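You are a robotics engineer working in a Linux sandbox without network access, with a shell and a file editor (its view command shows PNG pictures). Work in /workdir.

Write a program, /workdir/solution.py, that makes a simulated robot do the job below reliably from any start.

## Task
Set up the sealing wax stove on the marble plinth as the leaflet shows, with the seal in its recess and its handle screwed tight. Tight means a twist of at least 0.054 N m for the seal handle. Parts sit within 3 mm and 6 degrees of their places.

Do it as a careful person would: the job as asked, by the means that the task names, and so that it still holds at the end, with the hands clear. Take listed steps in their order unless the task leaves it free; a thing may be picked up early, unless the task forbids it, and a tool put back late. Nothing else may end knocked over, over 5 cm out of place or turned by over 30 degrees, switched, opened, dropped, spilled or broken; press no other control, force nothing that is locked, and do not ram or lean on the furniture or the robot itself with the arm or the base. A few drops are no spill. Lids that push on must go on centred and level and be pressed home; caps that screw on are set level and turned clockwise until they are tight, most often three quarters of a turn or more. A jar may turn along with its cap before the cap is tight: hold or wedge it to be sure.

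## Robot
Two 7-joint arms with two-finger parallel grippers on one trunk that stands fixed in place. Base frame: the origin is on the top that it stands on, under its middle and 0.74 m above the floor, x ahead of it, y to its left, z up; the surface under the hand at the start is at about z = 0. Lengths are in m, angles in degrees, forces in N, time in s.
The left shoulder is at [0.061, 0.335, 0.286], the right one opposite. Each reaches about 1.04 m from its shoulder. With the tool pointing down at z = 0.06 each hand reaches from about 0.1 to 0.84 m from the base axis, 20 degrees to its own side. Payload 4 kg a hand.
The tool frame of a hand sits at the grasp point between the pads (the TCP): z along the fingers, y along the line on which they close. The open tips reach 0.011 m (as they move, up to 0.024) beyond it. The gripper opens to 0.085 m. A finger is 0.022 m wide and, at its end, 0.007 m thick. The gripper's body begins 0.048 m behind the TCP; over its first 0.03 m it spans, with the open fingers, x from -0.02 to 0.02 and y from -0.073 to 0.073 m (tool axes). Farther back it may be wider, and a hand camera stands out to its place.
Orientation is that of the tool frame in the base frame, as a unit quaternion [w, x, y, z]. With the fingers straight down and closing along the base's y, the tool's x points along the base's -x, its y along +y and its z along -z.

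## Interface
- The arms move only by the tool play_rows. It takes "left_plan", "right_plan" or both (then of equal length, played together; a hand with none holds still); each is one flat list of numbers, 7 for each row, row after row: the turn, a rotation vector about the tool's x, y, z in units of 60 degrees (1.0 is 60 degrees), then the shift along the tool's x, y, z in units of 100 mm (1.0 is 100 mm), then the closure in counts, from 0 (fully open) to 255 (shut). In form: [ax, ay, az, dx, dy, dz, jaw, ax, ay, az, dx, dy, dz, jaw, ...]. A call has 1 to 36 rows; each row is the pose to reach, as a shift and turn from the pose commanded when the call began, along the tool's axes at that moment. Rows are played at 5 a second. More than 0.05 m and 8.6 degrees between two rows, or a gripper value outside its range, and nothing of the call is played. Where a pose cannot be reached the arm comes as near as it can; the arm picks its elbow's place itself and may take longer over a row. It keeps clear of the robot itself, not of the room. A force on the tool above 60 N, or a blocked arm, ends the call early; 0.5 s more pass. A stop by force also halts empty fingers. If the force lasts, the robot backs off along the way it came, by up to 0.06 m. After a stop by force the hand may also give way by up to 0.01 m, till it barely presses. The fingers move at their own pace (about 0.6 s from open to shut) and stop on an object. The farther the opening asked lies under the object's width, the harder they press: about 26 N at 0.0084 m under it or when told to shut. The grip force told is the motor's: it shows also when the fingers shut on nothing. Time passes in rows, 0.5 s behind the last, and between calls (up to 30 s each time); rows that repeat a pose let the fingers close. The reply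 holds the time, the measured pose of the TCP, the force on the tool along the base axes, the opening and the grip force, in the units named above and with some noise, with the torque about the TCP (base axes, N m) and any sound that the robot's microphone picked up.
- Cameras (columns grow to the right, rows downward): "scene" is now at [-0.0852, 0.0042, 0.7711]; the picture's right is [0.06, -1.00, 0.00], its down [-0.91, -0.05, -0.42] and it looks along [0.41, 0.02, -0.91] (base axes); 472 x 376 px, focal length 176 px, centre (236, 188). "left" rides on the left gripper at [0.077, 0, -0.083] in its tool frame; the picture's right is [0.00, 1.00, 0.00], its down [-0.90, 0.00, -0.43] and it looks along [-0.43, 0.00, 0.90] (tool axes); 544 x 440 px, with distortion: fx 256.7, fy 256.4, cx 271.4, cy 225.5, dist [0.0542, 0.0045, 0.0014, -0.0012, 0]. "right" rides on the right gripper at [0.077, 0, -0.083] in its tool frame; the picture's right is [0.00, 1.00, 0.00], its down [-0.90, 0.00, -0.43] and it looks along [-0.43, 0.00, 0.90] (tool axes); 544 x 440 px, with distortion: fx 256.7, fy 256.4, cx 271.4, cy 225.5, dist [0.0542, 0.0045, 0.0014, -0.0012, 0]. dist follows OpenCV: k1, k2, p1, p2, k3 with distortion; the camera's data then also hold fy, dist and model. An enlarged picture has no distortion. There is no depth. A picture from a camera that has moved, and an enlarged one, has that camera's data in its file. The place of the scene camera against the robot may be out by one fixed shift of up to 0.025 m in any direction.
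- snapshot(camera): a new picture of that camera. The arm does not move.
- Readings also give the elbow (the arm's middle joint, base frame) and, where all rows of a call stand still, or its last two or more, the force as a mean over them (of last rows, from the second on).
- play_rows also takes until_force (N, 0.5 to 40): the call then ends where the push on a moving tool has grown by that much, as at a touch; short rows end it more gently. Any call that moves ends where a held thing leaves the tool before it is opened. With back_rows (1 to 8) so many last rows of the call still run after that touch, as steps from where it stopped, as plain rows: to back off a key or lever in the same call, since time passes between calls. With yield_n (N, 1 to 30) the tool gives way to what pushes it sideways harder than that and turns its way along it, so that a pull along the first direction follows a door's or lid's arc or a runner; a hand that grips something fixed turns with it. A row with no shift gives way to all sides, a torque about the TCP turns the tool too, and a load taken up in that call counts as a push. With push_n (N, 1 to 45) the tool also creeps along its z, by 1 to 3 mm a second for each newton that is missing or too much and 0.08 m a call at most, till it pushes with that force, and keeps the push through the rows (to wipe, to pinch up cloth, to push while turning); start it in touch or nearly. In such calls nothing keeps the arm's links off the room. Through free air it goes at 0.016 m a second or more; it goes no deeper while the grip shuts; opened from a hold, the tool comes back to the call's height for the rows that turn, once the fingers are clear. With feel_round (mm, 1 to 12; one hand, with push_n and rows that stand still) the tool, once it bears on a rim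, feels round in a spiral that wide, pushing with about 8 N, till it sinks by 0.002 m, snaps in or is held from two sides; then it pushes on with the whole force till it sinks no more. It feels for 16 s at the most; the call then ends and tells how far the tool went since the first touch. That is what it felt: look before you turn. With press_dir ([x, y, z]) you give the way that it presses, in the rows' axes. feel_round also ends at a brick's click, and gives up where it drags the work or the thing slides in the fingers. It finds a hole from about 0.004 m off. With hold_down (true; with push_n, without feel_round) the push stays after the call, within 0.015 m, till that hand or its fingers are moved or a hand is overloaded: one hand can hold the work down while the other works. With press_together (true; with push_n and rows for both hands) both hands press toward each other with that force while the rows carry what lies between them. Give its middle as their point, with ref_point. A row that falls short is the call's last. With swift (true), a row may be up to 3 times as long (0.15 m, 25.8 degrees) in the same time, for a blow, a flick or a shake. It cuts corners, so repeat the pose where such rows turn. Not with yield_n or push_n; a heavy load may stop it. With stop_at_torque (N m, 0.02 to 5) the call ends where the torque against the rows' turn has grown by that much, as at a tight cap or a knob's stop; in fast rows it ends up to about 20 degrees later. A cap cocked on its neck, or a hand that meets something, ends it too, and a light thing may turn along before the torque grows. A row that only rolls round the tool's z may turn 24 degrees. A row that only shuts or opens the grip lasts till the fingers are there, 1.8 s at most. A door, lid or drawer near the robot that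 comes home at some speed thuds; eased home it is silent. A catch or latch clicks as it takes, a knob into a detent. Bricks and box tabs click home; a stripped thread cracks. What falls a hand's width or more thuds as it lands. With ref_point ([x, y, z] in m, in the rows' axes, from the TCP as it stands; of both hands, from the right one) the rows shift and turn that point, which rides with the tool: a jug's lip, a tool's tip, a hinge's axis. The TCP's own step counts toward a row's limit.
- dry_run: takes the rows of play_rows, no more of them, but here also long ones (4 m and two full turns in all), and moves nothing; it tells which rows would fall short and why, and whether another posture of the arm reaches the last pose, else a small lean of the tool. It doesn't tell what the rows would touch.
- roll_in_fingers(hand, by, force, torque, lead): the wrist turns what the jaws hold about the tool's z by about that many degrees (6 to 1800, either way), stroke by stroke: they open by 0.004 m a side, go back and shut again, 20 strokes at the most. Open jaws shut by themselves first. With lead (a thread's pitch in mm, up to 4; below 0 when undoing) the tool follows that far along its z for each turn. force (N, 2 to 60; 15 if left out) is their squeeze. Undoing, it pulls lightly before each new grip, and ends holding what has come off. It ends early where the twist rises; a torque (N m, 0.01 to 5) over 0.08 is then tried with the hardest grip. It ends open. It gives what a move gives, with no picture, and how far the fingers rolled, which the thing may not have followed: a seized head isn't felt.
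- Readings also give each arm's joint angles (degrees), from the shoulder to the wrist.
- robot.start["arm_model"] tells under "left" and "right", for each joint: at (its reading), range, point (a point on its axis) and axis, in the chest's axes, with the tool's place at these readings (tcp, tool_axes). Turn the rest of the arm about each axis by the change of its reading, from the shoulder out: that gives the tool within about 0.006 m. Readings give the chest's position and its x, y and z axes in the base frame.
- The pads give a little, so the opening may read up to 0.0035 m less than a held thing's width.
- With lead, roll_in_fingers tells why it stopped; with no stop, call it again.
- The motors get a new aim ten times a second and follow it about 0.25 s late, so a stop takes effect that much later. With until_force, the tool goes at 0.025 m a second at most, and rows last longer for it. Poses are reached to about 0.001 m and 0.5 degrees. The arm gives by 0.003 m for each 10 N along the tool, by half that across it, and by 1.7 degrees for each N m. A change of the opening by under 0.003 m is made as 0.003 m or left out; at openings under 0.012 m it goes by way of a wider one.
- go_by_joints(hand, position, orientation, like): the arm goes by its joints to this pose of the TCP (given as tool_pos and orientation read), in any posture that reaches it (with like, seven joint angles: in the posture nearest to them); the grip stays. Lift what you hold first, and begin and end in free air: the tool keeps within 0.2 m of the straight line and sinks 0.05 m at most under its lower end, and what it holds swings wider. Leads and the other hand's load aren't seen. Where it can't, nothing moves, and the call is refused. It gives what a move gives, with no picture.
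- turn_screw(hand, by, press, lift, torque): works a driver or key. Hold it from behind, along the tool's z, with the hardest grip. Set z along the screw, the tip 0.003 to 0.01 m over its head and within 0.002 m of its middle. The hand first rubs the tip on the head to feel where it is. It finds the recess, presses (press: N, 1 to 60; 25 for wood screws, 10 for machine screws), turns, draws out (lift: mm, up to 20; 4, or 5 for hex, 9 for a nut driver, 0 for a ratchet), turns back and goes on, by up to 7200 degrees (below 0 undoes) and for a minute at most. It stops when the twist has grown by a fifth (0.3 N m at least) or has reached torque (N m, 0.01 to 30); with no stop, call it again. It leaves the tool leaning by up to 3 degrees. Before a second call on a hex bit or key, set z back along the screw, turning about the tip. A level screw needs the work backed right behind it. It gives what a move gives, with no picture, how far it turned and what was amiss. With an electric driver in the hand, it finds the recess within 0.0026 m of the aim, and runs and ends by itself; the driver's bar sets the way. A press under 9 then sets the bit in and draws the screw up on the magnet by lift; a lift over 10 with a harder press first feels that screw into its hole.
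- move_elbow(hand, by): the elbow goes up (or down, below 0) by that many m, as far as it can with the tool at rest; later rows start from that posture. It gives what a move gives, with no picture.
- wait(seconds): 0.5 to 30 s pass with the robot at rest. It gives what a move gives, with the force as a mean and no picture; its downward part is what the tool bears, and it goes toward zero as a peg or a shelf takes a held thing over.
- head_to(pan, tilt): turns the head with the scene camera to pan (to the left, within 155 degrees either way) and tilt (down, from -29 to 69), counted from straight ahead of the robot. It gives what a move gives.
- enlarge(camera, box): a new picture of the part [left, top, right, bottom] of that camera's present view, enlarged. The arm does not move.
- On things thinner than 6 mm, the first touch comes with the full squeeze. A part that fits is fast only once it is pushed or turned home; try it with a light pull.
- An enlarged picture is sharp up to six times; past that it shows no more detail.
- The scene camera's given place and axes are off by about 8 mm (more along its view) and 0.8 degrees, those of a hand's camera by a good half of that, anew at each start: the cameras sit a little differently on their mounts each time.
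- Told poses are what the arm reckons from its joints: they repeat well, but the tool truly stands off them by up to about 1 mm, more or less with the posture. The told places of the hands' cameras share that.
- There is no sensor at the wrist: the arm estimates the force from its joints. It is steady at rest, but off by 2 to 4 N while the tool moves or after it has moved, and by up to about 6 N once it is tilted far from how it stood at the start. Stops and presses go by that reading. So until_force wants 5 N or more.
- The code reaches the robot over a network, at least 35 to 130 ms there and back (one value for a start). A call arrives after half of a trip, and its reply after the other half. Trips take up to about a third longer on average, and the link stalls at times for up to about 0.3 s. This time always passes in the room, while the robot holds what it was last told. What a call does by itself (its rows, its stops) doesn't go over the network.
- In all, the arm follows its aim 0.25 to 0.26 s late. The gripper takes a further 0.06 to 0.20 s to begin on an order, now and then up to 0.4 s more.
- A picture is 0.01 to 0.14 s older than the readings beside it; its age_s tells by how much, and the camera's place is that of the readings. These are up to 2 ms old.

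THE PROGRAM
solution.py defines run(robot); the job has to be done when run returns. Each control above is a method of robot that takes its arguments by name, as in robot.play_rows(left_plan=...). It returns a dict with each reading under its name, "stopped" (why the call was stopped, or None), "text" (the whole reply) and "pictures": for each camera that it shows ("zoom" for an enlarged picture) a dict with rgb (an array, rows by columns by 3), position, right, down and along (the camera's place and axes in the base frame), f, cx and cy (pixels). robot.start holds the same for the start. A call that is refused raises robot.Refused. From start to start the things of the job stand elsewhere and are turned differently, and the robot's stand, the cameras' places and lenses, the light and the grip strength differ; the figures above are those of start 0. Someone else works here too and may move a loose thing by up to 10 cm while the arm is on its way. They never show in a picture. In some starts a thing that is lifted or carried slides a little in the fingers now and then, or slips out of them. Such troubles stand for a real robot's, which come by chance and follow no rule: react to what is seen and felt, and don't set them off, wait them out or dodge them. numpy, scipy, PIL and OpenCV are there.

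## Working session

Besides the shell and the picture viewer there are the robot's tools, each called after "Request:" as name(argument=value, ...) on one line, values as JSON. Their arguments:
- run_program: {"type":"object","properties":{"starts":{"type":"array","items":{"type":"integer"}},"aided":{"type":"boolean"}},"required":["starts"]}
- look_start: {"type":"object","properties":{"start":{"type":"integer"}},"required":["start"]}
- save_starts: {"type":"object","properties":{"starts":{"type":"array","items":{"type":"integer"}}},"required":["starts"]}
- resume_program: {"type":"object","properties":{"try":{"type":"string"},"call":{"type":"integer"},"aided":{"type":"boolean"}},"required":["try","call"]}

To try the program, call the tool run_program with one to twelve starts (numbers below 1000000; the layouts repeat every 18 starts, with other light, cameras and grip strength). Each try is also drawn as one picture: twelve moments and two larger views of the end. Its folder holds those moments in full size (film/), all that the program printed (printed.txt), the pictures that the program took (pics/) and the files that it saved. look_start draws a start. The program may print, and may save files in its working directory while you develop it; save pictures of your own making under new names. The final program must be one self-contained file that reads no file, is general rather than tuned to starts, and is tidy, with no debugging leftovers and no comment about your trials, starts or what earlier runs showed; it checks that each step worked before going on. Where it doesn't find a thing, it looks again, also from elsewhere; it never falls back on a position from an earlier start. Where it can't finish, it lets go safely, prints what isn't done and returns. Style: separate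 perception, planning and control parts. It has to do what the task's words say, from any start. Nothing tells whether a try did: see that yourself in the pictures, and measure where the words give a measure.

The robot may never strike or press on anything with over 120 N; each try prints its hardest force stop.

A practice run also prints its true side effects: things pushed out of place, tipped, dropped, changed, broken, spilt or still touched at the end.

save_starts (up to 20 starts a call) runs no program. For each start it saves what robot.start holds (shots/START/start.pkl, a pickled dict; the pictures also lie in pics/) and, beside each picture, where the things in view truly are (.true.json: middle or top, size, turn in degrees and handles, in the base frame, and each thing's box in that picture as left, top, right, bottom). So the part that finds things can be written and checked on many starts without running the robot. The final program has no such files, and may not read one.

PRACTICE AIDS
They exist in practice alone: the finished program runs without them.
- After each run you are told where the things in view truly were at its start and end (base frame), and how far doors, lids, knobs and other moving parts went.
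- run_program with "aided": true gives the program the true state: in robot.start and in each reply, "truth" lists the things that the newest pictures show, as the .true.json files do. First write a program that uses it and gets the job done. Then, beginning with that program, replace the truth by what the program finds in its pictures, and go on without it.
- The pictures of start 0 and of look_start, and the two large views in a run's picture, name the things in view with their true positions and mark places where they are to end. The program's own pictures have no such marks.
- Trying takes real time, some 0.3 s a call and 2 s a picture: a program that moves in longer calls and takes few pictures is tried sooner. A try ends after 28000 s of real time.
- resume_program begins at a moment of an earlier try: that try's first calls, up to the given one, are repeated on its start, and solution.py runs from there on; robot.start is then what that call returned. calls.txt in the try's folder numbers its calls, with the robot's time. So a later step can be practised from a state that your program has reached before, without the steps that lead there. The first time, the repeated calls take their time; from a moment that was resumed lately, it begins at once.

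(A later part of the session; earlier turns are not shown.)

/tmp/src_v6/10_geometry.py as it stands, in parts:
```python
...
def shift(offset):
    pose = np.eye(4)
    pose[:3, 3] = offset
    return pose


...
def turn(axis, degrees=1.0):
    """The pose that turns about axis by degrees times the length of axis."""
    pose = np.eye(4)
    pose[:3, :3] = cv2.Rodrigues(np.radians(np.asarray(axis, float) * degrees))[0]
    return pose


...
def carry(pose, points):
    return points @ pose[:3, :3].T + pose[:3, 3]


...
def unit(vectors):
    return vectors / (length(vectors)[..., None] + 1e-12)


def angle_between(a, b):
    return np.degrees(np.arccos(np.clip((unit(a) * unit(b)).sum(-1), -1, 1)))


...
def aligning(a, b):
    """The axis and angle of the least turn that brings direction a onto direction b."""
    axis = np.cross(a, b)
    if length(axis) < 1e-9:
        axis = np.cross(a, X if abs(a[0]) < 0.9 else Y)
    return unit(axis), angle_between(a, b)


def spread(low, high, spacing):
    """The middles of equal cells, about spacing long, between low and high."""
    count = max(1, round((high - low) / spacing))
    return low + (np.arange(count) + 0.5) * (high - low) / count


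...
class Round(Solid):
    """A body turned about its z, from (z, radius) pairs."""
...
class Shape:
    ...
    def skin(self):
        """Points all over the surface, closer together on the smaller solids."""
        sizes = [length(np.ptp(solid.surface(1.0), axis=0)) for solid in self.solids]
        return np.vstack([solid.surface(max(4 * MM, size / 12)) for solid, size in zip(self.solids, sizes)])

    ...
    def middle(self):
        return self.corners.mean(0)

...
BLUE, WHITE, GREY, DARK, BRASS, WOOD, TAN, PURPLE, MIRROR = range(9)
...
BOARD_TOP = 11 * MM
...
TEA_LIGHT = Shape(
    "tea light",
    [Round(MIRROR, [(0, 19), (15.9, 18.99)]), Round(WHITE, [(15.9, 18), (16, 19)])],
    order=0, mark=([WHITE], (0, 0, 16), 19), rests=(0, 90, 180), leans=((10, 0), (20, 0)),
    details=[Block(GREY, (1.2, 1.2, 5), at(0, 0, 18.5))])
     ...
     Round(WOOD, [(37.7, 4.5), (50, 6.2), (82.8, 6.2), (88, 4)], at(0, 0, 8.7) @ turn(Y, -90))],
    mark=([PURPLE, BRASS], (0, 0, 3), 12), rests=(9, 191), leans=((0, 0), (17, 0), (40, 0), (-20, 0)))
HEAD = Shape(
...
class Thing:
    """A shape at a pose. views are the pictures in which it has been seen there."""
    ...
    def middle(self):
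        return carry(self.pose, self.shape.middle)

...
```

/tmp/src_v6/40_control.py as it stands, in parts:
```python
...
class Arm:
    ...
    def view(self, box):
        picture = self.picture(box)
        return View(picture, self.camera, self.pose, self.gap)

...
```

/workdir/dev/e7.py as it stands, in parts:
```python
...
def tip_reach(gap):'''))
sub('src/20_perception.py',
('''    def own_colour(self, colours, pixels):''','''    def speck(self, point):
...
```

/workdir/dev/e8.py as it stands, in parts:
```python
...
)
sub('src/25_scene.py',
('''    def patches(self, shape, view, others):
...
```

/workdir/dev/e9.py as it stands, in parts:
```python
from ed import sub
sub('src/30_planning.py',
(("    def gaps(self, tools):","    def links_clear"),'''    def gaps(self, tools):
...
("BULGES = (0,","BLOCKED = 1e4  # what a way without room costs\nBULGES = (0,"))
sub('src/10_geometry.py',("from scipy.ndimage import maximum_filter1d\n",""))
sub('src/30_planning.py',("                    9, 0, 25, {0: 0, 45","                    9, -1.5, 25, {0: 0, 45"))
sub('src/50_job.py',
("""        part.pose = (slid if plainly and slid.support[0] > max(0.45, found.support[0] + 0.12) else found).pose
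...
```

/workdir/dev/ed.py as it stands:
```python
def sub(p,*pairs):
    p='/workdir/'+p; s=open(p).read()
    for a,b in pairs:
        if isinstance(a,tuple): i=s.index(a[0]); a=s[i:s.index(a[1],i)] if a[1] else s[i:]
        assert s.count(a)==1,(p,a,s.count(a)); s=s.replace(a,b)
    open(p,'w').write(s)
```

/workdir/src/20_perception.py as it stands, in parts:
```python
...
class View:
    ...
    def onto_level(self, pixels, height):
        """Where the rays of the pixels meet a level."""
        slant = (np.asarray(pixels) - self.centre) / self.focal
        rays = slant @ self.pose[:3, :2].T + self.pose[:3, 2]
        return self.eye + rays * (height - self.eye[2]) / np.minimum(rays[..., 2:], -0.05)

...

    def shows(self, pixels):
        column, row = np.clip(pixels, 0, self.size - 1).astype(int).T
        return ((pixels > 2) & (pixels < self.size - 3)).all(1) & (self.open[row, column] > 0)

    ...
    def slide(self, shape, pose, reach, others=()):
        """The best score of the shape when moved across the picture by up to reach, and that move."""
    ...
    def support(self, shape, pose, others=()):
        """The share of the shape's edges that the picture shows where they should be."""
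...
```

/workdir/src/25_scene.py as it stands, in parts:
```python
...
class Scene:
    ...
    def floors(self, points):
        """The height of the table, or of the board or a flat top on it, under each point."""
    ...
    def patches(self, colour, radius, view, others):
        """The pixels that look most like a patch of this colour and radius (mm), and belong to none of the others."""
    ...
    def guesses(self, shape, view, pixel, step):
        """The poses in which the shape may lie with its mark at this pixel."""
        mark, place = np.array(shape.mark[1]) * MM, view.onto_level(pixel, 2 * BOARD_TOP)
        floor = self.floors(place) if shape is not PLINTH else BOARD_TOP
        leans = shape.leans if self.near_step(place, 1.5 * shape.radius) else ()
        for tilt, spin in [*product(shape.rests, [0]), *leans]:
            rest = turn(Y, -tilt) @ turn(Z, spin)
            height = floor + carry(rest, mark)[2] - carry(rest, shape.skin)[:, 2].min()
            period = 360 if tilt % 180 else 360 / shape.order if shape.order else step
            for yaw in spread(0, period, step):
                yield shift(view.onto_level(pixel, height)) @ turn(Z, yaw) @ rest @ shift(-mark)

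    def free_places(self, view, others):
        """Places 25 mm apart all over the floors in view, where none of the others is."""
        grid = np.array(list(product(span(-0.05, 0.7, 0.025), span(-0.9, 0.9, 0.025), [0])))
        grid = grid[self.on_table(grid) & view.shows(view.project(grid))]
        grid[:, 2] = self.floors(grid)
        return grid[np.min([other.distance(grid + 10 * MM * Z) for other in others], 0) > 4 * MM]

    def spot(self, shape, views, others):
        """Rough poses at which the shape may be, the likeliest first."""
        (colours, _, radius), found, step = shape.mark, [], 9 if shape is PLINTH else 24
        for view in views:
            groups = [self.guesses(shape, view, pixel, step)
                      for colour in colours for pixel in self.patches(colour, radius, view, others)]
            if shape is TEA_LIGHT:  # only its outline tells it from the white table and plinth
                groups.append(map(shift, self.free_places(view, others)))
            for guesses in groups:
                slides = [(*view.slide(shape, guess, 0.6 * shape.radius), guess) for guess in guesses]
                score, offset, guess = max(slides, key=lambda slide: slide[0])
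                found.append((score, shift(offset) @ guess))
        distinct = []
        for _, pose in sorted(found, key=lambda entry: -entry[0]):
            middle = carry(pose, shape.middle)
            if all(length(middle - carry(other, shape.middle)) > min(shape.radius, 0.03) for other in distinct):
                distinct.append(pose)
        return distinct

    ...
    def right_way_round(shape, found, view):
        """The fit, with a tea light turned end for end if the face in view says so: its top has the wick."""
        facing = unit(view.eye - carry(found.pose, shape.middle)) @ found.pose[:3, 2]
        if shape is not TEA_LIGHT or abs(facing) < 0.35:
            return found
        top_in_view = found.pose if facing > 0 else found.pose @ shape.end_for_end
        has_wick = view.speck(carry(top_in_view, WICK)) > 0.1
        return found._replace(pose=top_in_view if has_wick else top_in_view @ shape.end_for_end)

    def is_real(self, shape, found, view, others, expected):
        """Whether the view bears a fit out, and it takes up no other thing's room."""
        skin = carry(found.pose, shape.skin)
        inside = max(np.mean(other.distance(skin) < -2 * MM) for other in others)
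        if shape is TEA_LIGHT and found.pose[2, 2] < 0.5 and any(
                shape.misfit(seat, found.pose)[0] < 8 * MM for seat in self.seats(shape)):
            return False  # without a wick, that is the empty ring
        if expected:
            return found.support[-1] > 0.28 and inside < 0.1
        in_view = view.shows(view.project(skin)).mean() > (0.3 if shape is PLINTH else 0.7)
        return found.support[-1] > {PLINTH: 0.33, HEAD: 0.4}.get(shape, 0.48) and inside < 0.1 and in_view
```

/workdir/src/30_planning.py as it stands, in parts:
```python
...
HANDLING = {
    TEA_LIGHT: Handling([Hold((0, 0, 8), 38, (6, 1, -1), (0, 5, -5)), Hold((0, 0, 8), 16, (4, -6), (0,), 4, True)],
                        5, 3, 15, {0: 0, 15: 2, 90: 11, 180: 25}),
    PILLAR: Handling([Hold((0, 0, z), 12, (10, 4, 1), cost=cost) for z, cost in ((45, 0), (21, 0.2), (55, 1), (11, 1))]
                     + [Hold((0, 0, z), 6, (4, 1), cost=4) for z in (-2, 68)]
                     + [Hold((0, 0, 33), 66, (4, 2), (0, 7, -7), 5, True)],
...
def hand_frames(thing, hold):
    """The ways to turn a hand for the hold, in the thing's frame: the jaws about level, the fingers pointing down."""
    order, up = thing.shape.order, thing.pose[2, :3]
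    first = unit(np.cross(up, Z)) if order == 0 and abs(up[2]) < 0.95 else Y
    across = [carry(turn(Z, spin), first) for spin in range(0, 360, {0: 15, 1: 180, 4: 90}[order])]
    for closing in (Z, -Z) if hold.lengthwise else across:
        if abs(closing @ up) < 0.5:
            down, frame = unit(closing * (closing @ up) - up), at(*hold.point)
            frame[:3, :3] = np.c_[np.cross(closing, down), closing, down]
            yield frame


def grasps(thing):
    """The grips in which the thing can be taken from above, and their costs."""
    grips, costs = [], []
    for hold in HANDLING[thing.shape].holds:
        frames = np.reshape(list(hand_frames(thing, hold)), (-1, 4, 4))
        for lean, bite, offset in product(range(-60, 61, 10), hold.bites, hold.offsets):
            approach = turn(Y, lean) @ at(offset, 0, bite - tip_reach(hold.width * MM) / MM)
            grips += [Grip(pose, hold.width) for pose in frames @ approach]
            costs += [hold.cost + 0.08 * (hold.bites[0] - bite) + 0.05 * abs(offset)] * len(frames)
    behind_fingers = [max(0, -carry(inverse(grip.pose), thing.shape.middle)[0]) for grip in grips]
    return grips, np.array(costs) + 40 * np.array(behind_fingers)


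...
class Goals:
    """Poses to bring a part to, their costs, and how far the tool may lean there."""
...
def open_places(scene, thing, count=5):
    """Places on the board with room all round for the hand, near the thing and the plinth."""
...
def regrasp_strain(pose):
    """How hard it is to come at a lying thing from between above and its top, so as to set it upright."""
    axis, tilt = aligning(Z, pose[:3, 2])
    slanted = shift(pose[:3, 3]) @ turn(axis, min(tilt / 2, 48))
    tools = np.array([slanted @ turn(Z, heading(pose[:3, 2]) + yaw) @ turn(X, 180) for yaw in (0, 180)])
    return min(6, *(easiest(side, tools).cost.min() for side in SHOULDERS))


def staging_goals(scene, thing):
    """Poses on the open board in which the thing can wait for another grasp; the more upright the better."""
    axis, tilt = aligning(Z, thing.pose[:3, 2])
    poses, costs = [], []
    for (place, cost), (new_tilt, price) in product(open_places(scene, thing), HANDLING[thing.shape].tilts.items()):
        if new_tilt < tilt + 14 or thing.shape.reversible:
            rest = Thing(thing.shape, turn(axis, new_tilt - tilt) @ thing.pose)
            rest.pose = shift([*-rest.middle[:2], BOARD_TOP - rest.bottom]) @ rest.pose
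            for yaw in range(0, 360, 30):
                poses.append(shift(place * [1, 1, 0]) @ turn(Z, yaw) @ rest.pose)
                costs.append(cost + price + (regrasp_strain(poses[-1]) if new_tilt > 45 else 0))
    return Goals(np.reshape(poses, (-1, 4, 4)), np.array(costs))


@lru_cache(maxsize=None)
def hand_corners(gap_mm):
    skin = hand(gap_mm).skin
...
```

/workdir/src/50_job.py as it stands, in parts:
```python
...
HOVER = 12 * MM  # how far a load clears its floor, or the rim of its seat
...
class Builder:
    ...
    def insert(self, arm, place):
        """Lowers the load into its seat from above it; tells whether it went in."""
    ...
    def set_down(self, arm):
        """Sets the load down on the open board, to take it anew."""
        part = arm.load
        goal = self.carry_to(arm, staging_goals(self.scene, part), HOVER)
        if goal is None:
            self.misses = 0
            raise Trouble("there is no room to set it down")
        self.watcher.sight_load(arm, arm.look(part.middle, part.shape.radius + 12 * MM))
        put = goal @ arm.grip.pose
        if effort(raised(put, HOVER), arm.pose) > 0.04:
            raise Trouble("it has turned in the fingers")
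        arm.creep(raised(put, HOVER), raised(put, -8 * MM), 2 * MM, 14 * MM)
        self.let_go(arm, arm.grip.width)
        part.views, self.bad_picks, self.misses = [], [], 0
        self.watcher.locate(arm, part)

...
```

View /workdir/dev/v.png

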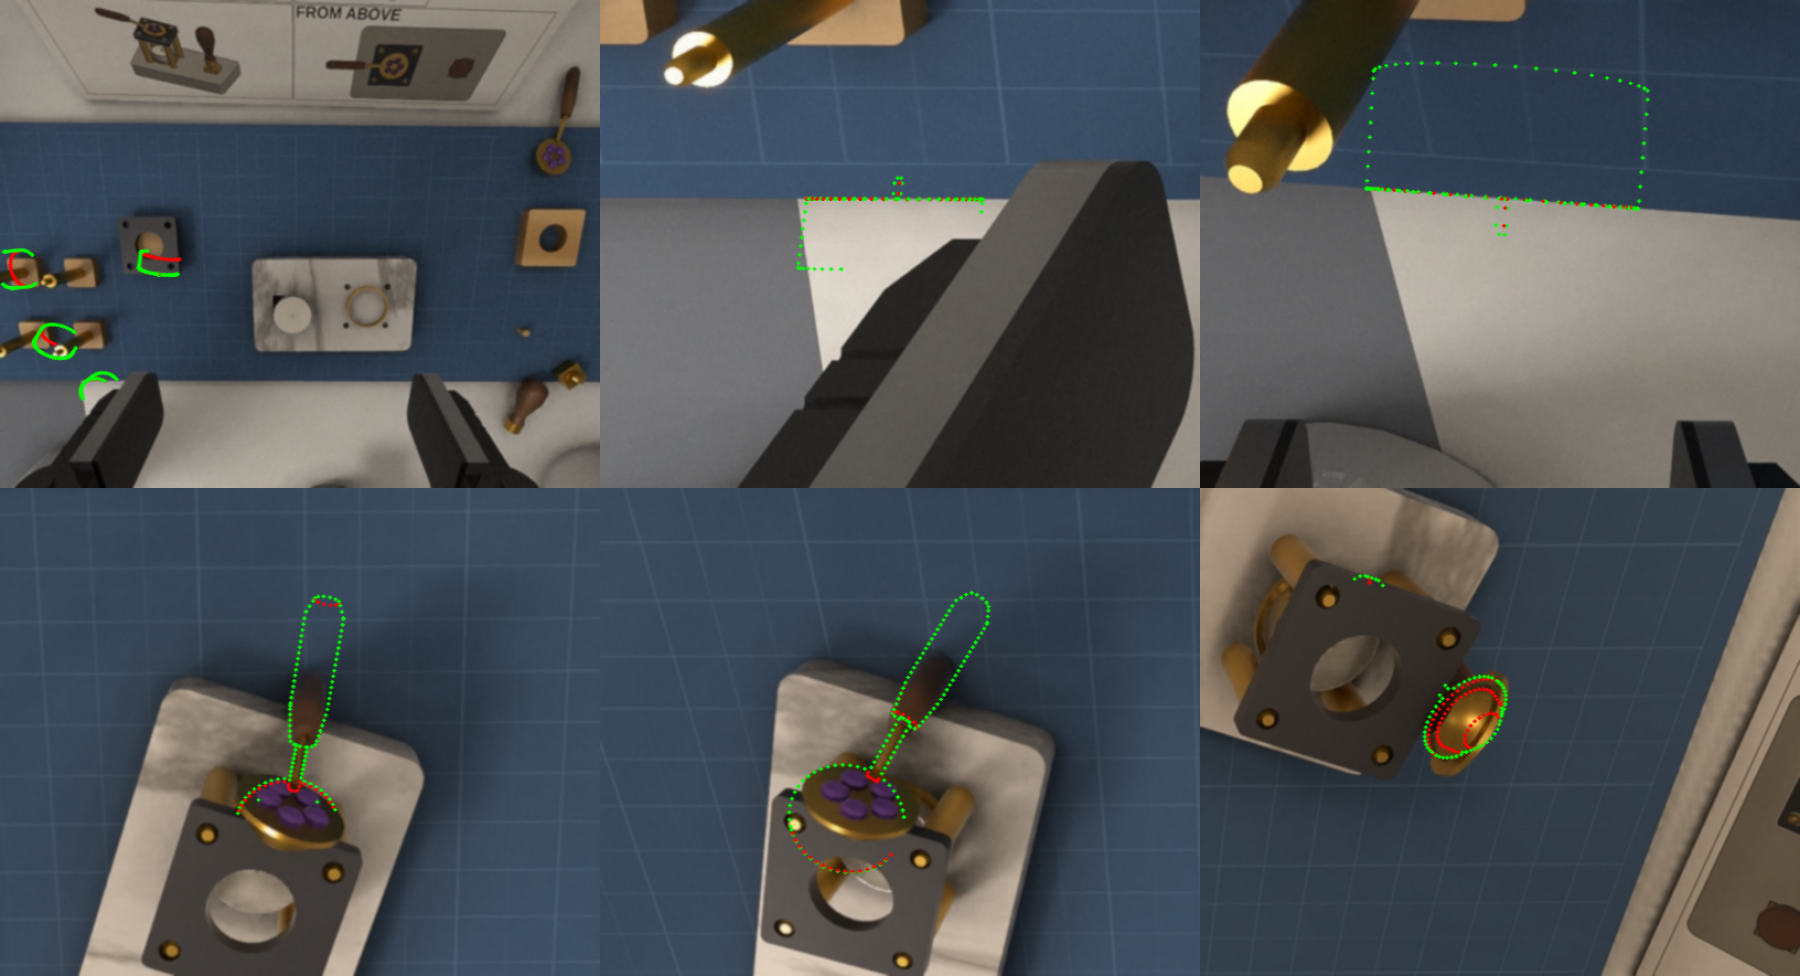

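```bash
cd /workdir; cp -r src /tmp/src_v7; python - <<'E'
import sys; sys.path.insert(0,'dev')
from ed import sub
sub('src/10_geometry.py',
("""    [Round(MIRROR, [(0, 19), (15.9, 18.99)]), Round(WHITE, [(15.9, 18), (16, 19)])],
""","""    [Round(MIRROR, [(0.1, 18.1), (1, 19), (15.9, 18.99)]),
     Round(WHITE, [(15.9, 18), (16, 19)]), Round(WHITE, [(0, 18), (0.1, 17)])],
"""),
("leans=((0, 0), (17, 0), (40, 0), (-20, 0)))","leans=((0, 0), (17, 0), (40, 0), (60, 0), (-20, 0)))"))
sub('src/25_scene.py',
(("""            height = floor + carry(rest, mark)[2]""","""    def free_places"""),'''            skin = carry(rest, shape.skin - mark)
            foot = skin[skin[:, 2].argmin()]
            period = 360 if tilt % 180 else 360 / shape.order if shape.order else step
            for yaw in spread(0, period, step):
                levels = {float(floor)}
                if (tilt, spin) in leans:
                    levels.add(float(self.floors(view.onto_level(pixel, floor - foot[2]) + carry(turn(Z, yaw), foot))))
                for level in levels:
                    yield shift(view.onto_level(pixel, level - foot[2])) @ turn(Z, yaw) @ rest @ shift(-mark)

'''),
(("""            groups = [self.guesses(shape, view, pixel, step)""","""        distinct = []"""),'''            groups = [(self.guesses(shape, view, pixel, step), 1)
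                      for colour in colours for pixel in self.patches(colour, radius, view, others)]
            if shape is TEA_LIGHT:  # only its outline tells it from the white table and plinth
                groups.append((map(shift, self.free_places(view, others)), 3))
            for guesses, count in groups:
                slides = [(*view.slide(shape, guess, 0.6 * shape.radius), guess) for guess in guesses]
                slides.sort(key=lambda slide: -slide[0])
                found += [(score, shift(offset) @ guess) for score, offset, guess in slides[:count]]
'''),
("""        facing = unit(view.eye - carry(found.pose, shape.middle)) @ found.pose[:3, 2]
""","""        facing = view.facing(shape, found.pose)
"""),
("""            return found.support[-1] > 0.28 and inside < 0.1
""","""            return found.support[-1] > 0.28 and inside < 0.1
        if shape is TEA_LIGHT and abs(view.facing(shape, found.pose)) < 0.25:
            return False  # seen from the side, any straight edge would pass for it
"""))
sub('src/20_perception.py',('''    def shows(self, pixels):''','''    def facing(self, shape, pose):
        """How far the shape's top is turned to the camera, from -1 to 1."""
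        return unit(self.eye - carry(pose, shape.middle)) @ pose[:3, 2]

    def shows(self, pixels):'''))
sub('src/30_planning.py',
("""    first = unit(np.cross(up, Z)) if order == 0 and abs(up[2]) < 0.95 else Y
""","""    first = Y if order else unit(np.cross(up if abs(up[2]) < 0.95 else thing.pose[0, :3], Z))
"""),
("hold.cost + 0.08 * (hold.bites[0] - bite) + 0.05 * abs(offset)]","hold.cost + 0.08 * (hold.bites[0] - bite) + 1.5 * (bite < 0) + 0.05 * abs(offset)]"),
(("def staging_goals","@lru_cache(maxsize=None)\ndef hand_corners"),'''def tipped(pose, axis, tilt):
    """The pose turned, chiefly about the level axis, till its z is so far from upright."""
    rough = turn(axis, tilt - angle_between(pose[:3, 2], Z)) @ pose
    return turn(*aligning(rough[:3, 2], carry(turn(axis, tilt), Z))) @ rough


def staging_goals(scene, thing, tool=None):
    """Poses on the open board in which the thing can wait for another grasp; the more upright the better.

    tool is the pose of the hand that has it already. At a pinch, that sets it down as it is.
    """
    shape, (axis, tilt) = thing.shape, aligning(Z, thing.pose[:3, 2])
    axes, tilts = [axis], HANDLING[shape].tilts
    if abs(tilt - 90) > 72 and not shape.order:  # it stands on an end, and may be tipped to any side
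        axes = [X] if tool is None else [unit(tool[:3, 1] * [sign, sign, 0]) for sign in (1, -1)]
    rests = [(tipped(thing.pose, axis, new), price) for axis, (new, price) in product(axes, tilts.items())
             if new < tilt + 14 or shape.reversible or tool is not None]
    rests += [] if tool is None else [(thing.pose, 40)]
    poses, costs = [], []
    for (place, cost), (pose, price) in product(open_places(scene, thing), rests):
        rest = Thing(shape, pose)
        for yaw in range(0, 360, 30):
            poses.append(shift([*place[:2], BOARD_TOP]) @ turn(Z, yaw) @ shift([*-rest.middle[:2], -rest.bottom]) @ pose)
            costs.append(cost + price + (regrasp_strain(poses[-1]) if pose[2, 2] < 0.7 else 0))
    return Goals(np.reshape(poses, (-1, 4, 4)), np.array(costs))


'''))
sub('src/50_job.py',("staging_goals(self.scene, part), HOVER)","staging_goals(self.scene, part, arm.pose), HOVER)"))
E
grep -n -A14 "def guesses" src/25_scene.py; awk 'length>120{print FILENAME":"FNR": "$0}' src/*.py; cd dev; python a5.py | grep -v slipped
```

```text
108:    def guesses(self, shape, view, pixel, step):
109-        """The poses in which the shape may lie with its mark at this pixel."""
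110-        mark, place = np.array(shape.mark[1]) * MM, view.onto_level(pixel, 2 * BOARD_TOP)
111-        floor = self.floors(place) if shape is not PLINTH else BOARD_TOP
112-        leans = shape.leans if self.near_step(place, 1.5 * shape.radius) else ()
113-        for tilt, spin in [*product(shape.rests, [0]), *leans]:
114-            rest = turn(Y, -tilt) @ turn(Z, spin)
115-            skin = carry(rest, shape.skin - mark)
116-            foot = skin[skin[:, 2].argmin()]
117-            period = 360 if tilt % 180 else 360 / shape.order if shape.order else step
118-            for yaw in spread(0, period, step):
119-                levels = {float(floor)}
120-                if (tilt, spin) in leans:
121-                    levels.add(float(self.floors(view.onto_level(pixel, floor - foot[2]) + carry(turn(Z, yaw), foot))))
122-                for level in levels:
src/30_planning.py:271:             poses.append(shift([*place[:2], BOARD_TOP]) @ turn(Z, yaw) @ shift([*-rest.middle[:2], -rest.bottom]) @ pose)
[188.43 276.89  10.73] 0 0.5272545031075258
[ 499.9  -245.01    7.98] 0 0.32705382385403686
[301.61 -24.99  42.6 ] 0 0.3657685756273262
[344.69 353.48  30.75] 90 0.2592150929726548
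[256.14 306.78  27.46] 90 0.271670441987337
[342.64 184.79  28.35] 90 0.19536436681323927
true (np.float64(0.5563542665408397), array([ 0.,  0., -0.]))
[np.float64(0.49608694831396405)] [196.35 270.89  19.47] 115.4111278735742
[np.float64(0.1206335646224599)] [197.23 272.59  19.54] 178.30991635220417
1 [333.4  -85.22  80.37] 60.000000000066166
[np.float64(0.2394001964308529)] [358.6  -95.61  60.07] 19.438159629142636
1 [356.69 -93.7   55.7 ] 60.000000000066166
[np.float64(0.5760482023599613)] [351.34 -93.1   62.28] 79.38731751629702
1 [ 367.22 -102.45   57.44] 60.000000000066166
[np.float64(0.3045804643402906)] [ 367.07 -105.82   56.52] 63.27201690038273
```

View /workdir/dev/v.png

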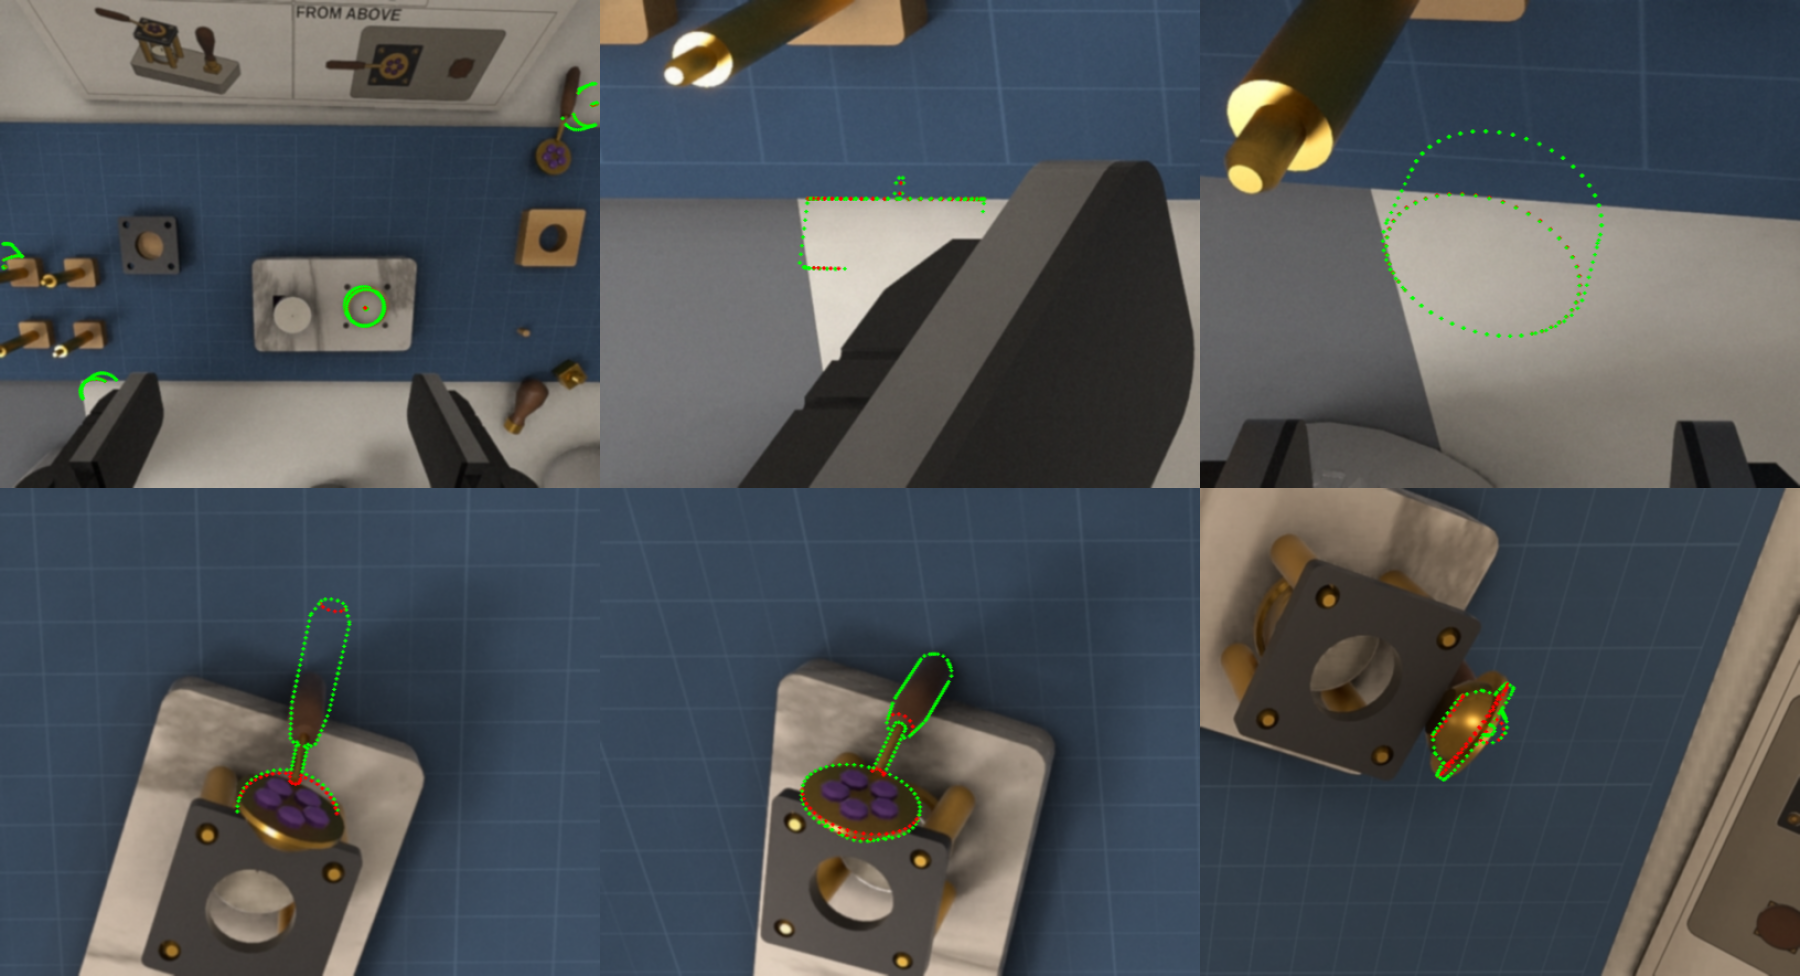

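```bash
cd /workdir && wc -l src/*.py && cat src/25_scene.py
```

```text
   417 src/10_geometry.py
   295 src/20_perception.py
   230 src/25_scene.py
   494 src/30_planning.py
   207 src/40_control.py
   379 src/50_job.py
  2022 total


# The heights (mm) at which parts rest on these, and in the plinth's holes; a pillar's pin hangs down into its holder.
FLOORS = {PLINTH: [(PLINTH.solids[0], 35), (PLINTH.holes[1], 29)] + [(hole, 26) for hole in PLINTH.holes[2:]],
          STAND: [(STAND.solids[0], 23)], REST: [(REST.solids[0], 23)], HOLDER: [(HOLDER.solids[0], 13)]}
# The leaflet leans back behind the board. Along its foot run the upright lines of its sides, frames and grey panel.
LEAFLET_FOOT, LEAFLET_LEAN, LEAFLET_WIDTH = (157, 190), 27, 420  # its foot is so many mm behind the board's middle
LEAFLET_LINES = [210, 200, 0, -57, -172, -200, -210]  # mm to the left of its middle
PLAIN = 0.58  # a fit with this much support leaves no doubt


class Scene:
    """What is known to be on the table, and how to find a thing among the rest."""

    def __init__(self):
        self.board, self.leaflet, self.things = None, None, []

    def find_board(self, views):
        """Places the board and its fittings; tells whether the views bear them out."""
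        points = []
        for view in views:
            blue = ((view.likeness(BLUE) > 0.5) * view.open).astype(np.uint8)
            rows, columns = np.nonzero(cv2.morphologyEx(blue, cv2.MORPH_OPEN, np.ones((15, 15))))
            points.append(view.onto_level(np.c_[columns, rows], BOARD_TOP))
        middle, size, angle = cv2.minAreaRect(np.vstack(points)[:, :2].astype(np.float32))
        guess = shift([*middle, 0]) @ turn(Z, wrap(angle + 90 * (size[0] > size[1]), 180))
        pose = fit(BOARD, guess, views, (30, 30, 0.5, 0.1, 0.1, 3)).pose

        def score(board):
            return np.mean([max(view.slide(shape, board @ place, 8 * MM)[0] for view in views)
                            for shape, place in FITTINGS])

        self.board = Thing(BOARD, max((pose, pose @ turn(Z, 180)), key=score))
        self.things = [Thing(shape, self.board.pose @ place) for shape, place in FITTINGS]
        self.leaflet = self.find_leaflet(views)
        return score(self.board.pose)

    def find_leaflet(self, views):
        """Places the leaflet by its foot and its upright lines; if they don't show, it fills all its possible room."""
        def steps(face, ys, heights, across):
            points = carry(face, np.array(list(product([0], ys, heights))) * MM)
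            return np.reshape([view.step(points, 2 * MM * face[:3, :3] @ across) for view in views],
                              (len(views), len(ys), -1))

        faces = [shift(self.board.pose[:3, 3]) @ at(foot, 0, 0) @ turn(Z, yaw) @ turn(Y, LEAFLET_LEAN)
                 for foot, yaw in product(span(*LEAFLET_FOOT, 1), (0, -1, 1, -2, 2))]
        face = max(faces, key=lambda face: steps(face, range(-130, 131, 2), [0], Z).sum())
        lines = abs(steps(face, range(-400, 401), range(12, 40, 2), Y)).mean(2).max(0)
        middles = np.arange(-150, 151)
        scores = lines[400 + middles[:, None] + LEAFLET_LINES].mean(1)
        seen = scores.max() > 0.15
        body = Block(WHITE, (40, LEAFLET_WIDTH + (16 if seen else 220), 300), at(18, 0, 150))
        return Thing(Shape("leaflet", [body]), face @ at(0, middles[scores.argmax()], 0) if seen else faces[0])

    def record(self, thing, pose, views):
        thing.pose, thing.views = pose, views
        self.things = self.others(thing) + [thing]

    def others(self, *left_out):
        return [thing for thing in self.things if thing not in left_out]

    def on_board(self, points, margin=0.0):
        local = carry(inverse(self.board.pose), points)
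        return (abs(local[..., :2]) < BOARD.solids[0].half[:2] - margin).all(-1)

    def on_table(self, points):
        """Whether the points are on the table, and not where the leaflet stands."""
        x, y, _ = np.moveaxis(points - self.board.pose[:3, 3], -1, 0)
        behind = (x > 0.165) & (abs(points[..., 1] - self.leaflet.middle[1]) < (LEAFLET_WIDTH / 2 + 15) * MM)
        return (x > -0.37) & (x < 0.35) & (abs(y) < 0.8) & ~behind

    def floors(self, points):
        """The height of the table, or of the board or a flat top on it, under each point."""
        heights = BOARD_TOP * self.on_board(points)
        for thing in self.things:
            for solid, height in FLOORS.get(thing.shape, []):
                local = carry(inverse(thing.pose), points) * [1, 1, 0] + (20 if thing.shape is PLINTH else 9) * MM * Z
                heights = np.where(solid.distance(local) < 0, height * MM, heights)
        return heights

    def seats(self, shape):
        """The poses in which the shape would sit in the plinth, or on what is seated there."""
        return [thing.pose @ place for thing in self.things if thing.shape is PLINTH
                for seated, place in STEPS if seated is shape]

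    def near_step(self, point, radius):
        """Whether the floor's height changes within radius of the point."""
        around = point + np.array([carry(turn(Z, yaw), (radius + 3 * MM) * X) for yaw in range(0, 360, 20)])
        return np.ptp(self.floors(np.vstack([around, point]))) > 0

    def patches(self, colour, radius, view, others):
        """The pixels that look most like a patch of this colour and radius (mm), and belong to none of the others."""
        grid = np.stack(np.meshgrid(*map(np.arange, view.size)), -1)
        places = view.onto_level(grid, BOARD_TOP)
        free = view.open * (self.on_board(places, 3 * MM) if colour == WHITE else self.on_table(places))
        for other in others:
            for solid in other.shape.solids:
                if colour in (solid.colour, {TAN: BRASS, GREY: WHITE}.get(solid.colour)):
                    corners = view.project(carry(other.pose, solid.surface(0.01)))
                    cv2.fillConvexPoly(free, cv2.convexHull(corners.astype(np.int32)), 0)
        free = cv2.erode(free, np.ones((5, 5)))
        size = radius * MM * view.scale(places[tuple(view.size[::-1] // 2)])
        likeness = cv2.morphologyEx(view.likeness(colour), cv2.MORPH_CLOSE, np.ones((int(0.8 * size) | 1,) * 2)) * free
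        response = cv2.GaussianBlur(likeness, (0, 0), 0.6 * size) - cv2.GaussianBlur(likeness, (0, 0), 1.3 * size)
        peaks = (response >= cv2.dilate(response, np.ones((int(size) | 1,) * 2))) & (response > 0.06)
        return grid[peaks][np.argsort(-response[peaks])[:7]]

    def guesses(self, shape, view, pixel, step):
        """The poses in which the shape may lie with its mark at this pixel."""
        mark, place = np.array(shape.mark[1]) * MM, view.onto_level(pixel, 2 * BOARD_TOP)
        floor = self.floors(place) if shape is not PLINTH else BOARD_TOP
        leans = shape.leans if self.near_step(place, 1.5 * shape.radius) else ()
        for tilt, spin in [*product(shape.rests, [0]), *leans]:
            rest = turn(Y, -tilt) @ turn(Z, spin)
            skin = carry(rest, shape.skin - mark)
            foot = skin[skin[:, 2].argmin()]
            period = 360 if tilt % 180 else 360 / shape.order if shape.order else step
            for yaw in spread(0, period, step):
                levels = {float(floor)}
                if (tilt, spin) in leans:
                    levels.add(float(self.floors(view.onto_level(pixel, floor - foot[2]) + carry(turn(Z, yaw), foot))))
                for level in levels:
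                    yield shift(view.onto_level(pixel, level - foot[2])) @ turn(Z, yaw) @ rest @ shift(-mark)

    def free_places(self, view, others):
        """Places 25 mm apart all over the floors in view, where none of the others is."""
        grid = np.array(list(product(span(-0.05, 0.7, 0.025), span(-0.9, 0.9, 0.025), [0])))
        grid = grid[self.on_table(grid) & view.shows(view.project(grid))]
        grid[:, 2] = self.floors(grid)
        return grid[np.min([other.distance(grid + 10 * MM * Z) for other in others], 0) > 4 * MM]

    def spot(self, shape, views, others):
        """Rough poses at which the shape may be, the likeliest first."""
        (colours, _, radius), found, step = shape.mark, [], 9 if shape is PLINTH else 24
        for view in views:
            groups = [(self.guesses(shape, view, pixel, step), 1)
                      for colour in colours for pixel in self.patches(colour, radius, view, others)]
            if shape is TEA_LIGHT:  # only its outline tells it from the white table and plinth
                groups.append((map(shift, self.free_places(view, others)), 3))
            for guesses, count in groups:
                slides = [(*view.slide(shape, guess, 0.6 * shape.radius), guess) for guess in guesses]
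                slides.sort(key=lambda slide: -slide[0])
                found += [(score, shift(offset) @ guess) for score, offset, guess in slides[:count]]
        distinct = []
        for _, pose in sorted(found, key=lambda entry: -entry[0]):
            middle = carry(pose, shape.middle)
            if all(length(middle - carry(other, shape.middle)) > min(shape.radius, 0.03) for other in distinct):
                distinct.append(pose)
        return distinct

    def recognise(self, shape, rough, views, others, *rivals):
        """How the shape lies near a rough pose, whichever way round, by enlarged views; or else a rival fit."""
        mark = np.array(shape.mark[1]) * MM
        pixel = views[-1].project(carry(rough, mark))
        guesses = list(self.guesses(shape, views[-1], pixel, 6 if shape is PLINTH else 12))
        reach = 6 * MM + 0.2 * shape.radius
        scores = [sum(view.slide(shape, guess, reach)[0] for view in views) for guess in guesses]
        ranked = [guesses[k] for k in np.argsort(scores)[::-1]]
        tilts = [round(guess[2, 2], 2) for guess in ranked]
        best = [guess for k, guess in enumerate(ranked) if tilts[:k].count(tilts[k]) < 2]
        best += [seat for seat in self.seats(shape) if length(views[-1].project(carry(seat, mark)) - pixel)
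                 < shape.radius * views[-1].scale(seat[:3, 3])]

        def merit(found):
            return np.mean([support * view.explained(shape, found.pose, others)
                            for view, support in zip(views, found.support)])

        return max([*rivals, *(self.settle(shape, guess, views, others) for guess in [rough] + best)], key=merit)

    def settle(self, shape, guess, views, others):
        """Fits a thing at rest: flat on its floor, unless it leans on something or is caught up on it."""
        reach = 6 * MM + 0.2 * shape.radius
        if shape is PLINTH:
            guess = shift([*guess[:2, 3], BOARD_TOP]) @ turn(Z, heading(guess[:3, 0]))
            fits = [fit(shape, guess @ at(x, y, 0), views, (3, 3, 0.5, 0.2, 0.2, 2), 0, others)
                    for x, y in [(0, 0), *product((-2.5, 2.5), repeat=2)]]
            fits.append(fit(shape, guess, views, (20, 20, 0.5, 0.2, 0.2, 15), reach, others))
            return max(fits, key=lambda found: found.support[-1] - min(0.08, 12 * length((found.pose - guess)[:3, 3])))
        free = Thing(shape, fit(shape, guess, views, (20, 20, 2, 8, 8, 15), reach, others).pose)
        rest = shape.nearest_rest(free.pose[2, :3])
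        axis, lean = aligning(free.pose[:3, :3] @ rest, Z)
        flat = Thing(shape, turn_about(free.middle, axis, lean) @ free.pose)
        flat = fit(shape, self.landed(flat, views[-1]), views, (20, 20, 0.4, 0.3, 0.3, 10), 3 * MM, others)
        if not self.may_lean(free, others):
            return flat
        leaning = fit(shape, self.landed(free, views[-1]), views, (20, 20, 0.4, 3, 3, 10), 3 * MM, others)
        nearly_level = rest[2] == 1 and np.radians(lean) * shape.girth < 0.75 * BOARD_TOP
        found = leaning if leaning.support[-1] > flat.support[-1] + (0.1 if nearly_level else -0.03) else flat
        caught = found
        for _ in range(3 * (found.support[-1] < PLAIN + 0.1)):
            caught = fit(shape, caught.pose, views, (20, 20, 20, 15, 15, 15), 6 * MM, others)
        skin = carry(caught.pose, shape.skin)
        sunk = (skin[:, 2] < self.floors(skin) - 3 * MM).mean() > 0.02
        return caught if not sunk and caught.support[-1] > max(0.45, found.support[-1] + 0.12) else found

    def landed(self, thing, view):
        """The thing's pose, moved along the line of sight until it rests on a floor."""
        drop = min(np.unique(self.floors(carry(thing.pose, thing.shape.skin))) - thing.bottom, key=abs)
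        ray = thing.middle - view.eye
        return shift(ray * drop / min(ray[2], -0.5 * length(ray)) * (abs(drop) < 14 * MM)) @ thing.pose

    def may_lean(self, thing, others):
        """Whether there is a step or another thing for it to lean on."""
        skin = carry(thing.pose, thing.shape.skin)
        return self.near_step(thing.middle, thing.shape.radius) or any(
            other.distance(skin).min() < 4 * MM for other in others)

    @staticmethod
    def right_way_round(shape, found, view):
        """The fit, with a tea light turned end for end if the face in view says so: its top has the wick."""
        facing = view.facing(shape, found.pose)
        if shape is not TEA_LIGHT or abs(facing) < 0.35:
            return found
        top_in_view = found.pose if facing > 0 else found.pose @ shape.end_for_end
        has_wick = view.speck(carry(top_in_view, WICK)) > 0.1
        return found._replace(pose=top_in_view if has_wick else top_in_view @ shape.end_for_end)

    def is_real(self, shape, found, view, others, expected):
        """Whether the view bears a fit out, and it takes up no other thing's room."""
        skin = carry(found.pose, shape.skin)
        inside = max(np.mean(other.distance(skin) < -2 * MM) for other in others)
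        if shape is TEA_LIGHT and found.pose[2, 2] < 0.5 and any(
                shape.misfit(seat, found.pose)[0] < 8 * MM for seat in self.seats(shape)):
            return False  # without a wick, that is the empty ring
        if expected:
            return found.support[-1] > 0.28 and inside < 0.1
        if shape is TEA_LIGHT and abs(view.facing(shape, found.pose)) < 0.25:
            return False  # seen from the side, any straight edge would pass for it
        in_view = view.shows(view.project(skin)).mean() > (0.3 if shape is PLINTH else 0.7)
        return found.support[-1] > {PLINTH: 0.33, HEAD: 0.4}.get(shape, 0.48) and inside < 0.1 and in_view
```

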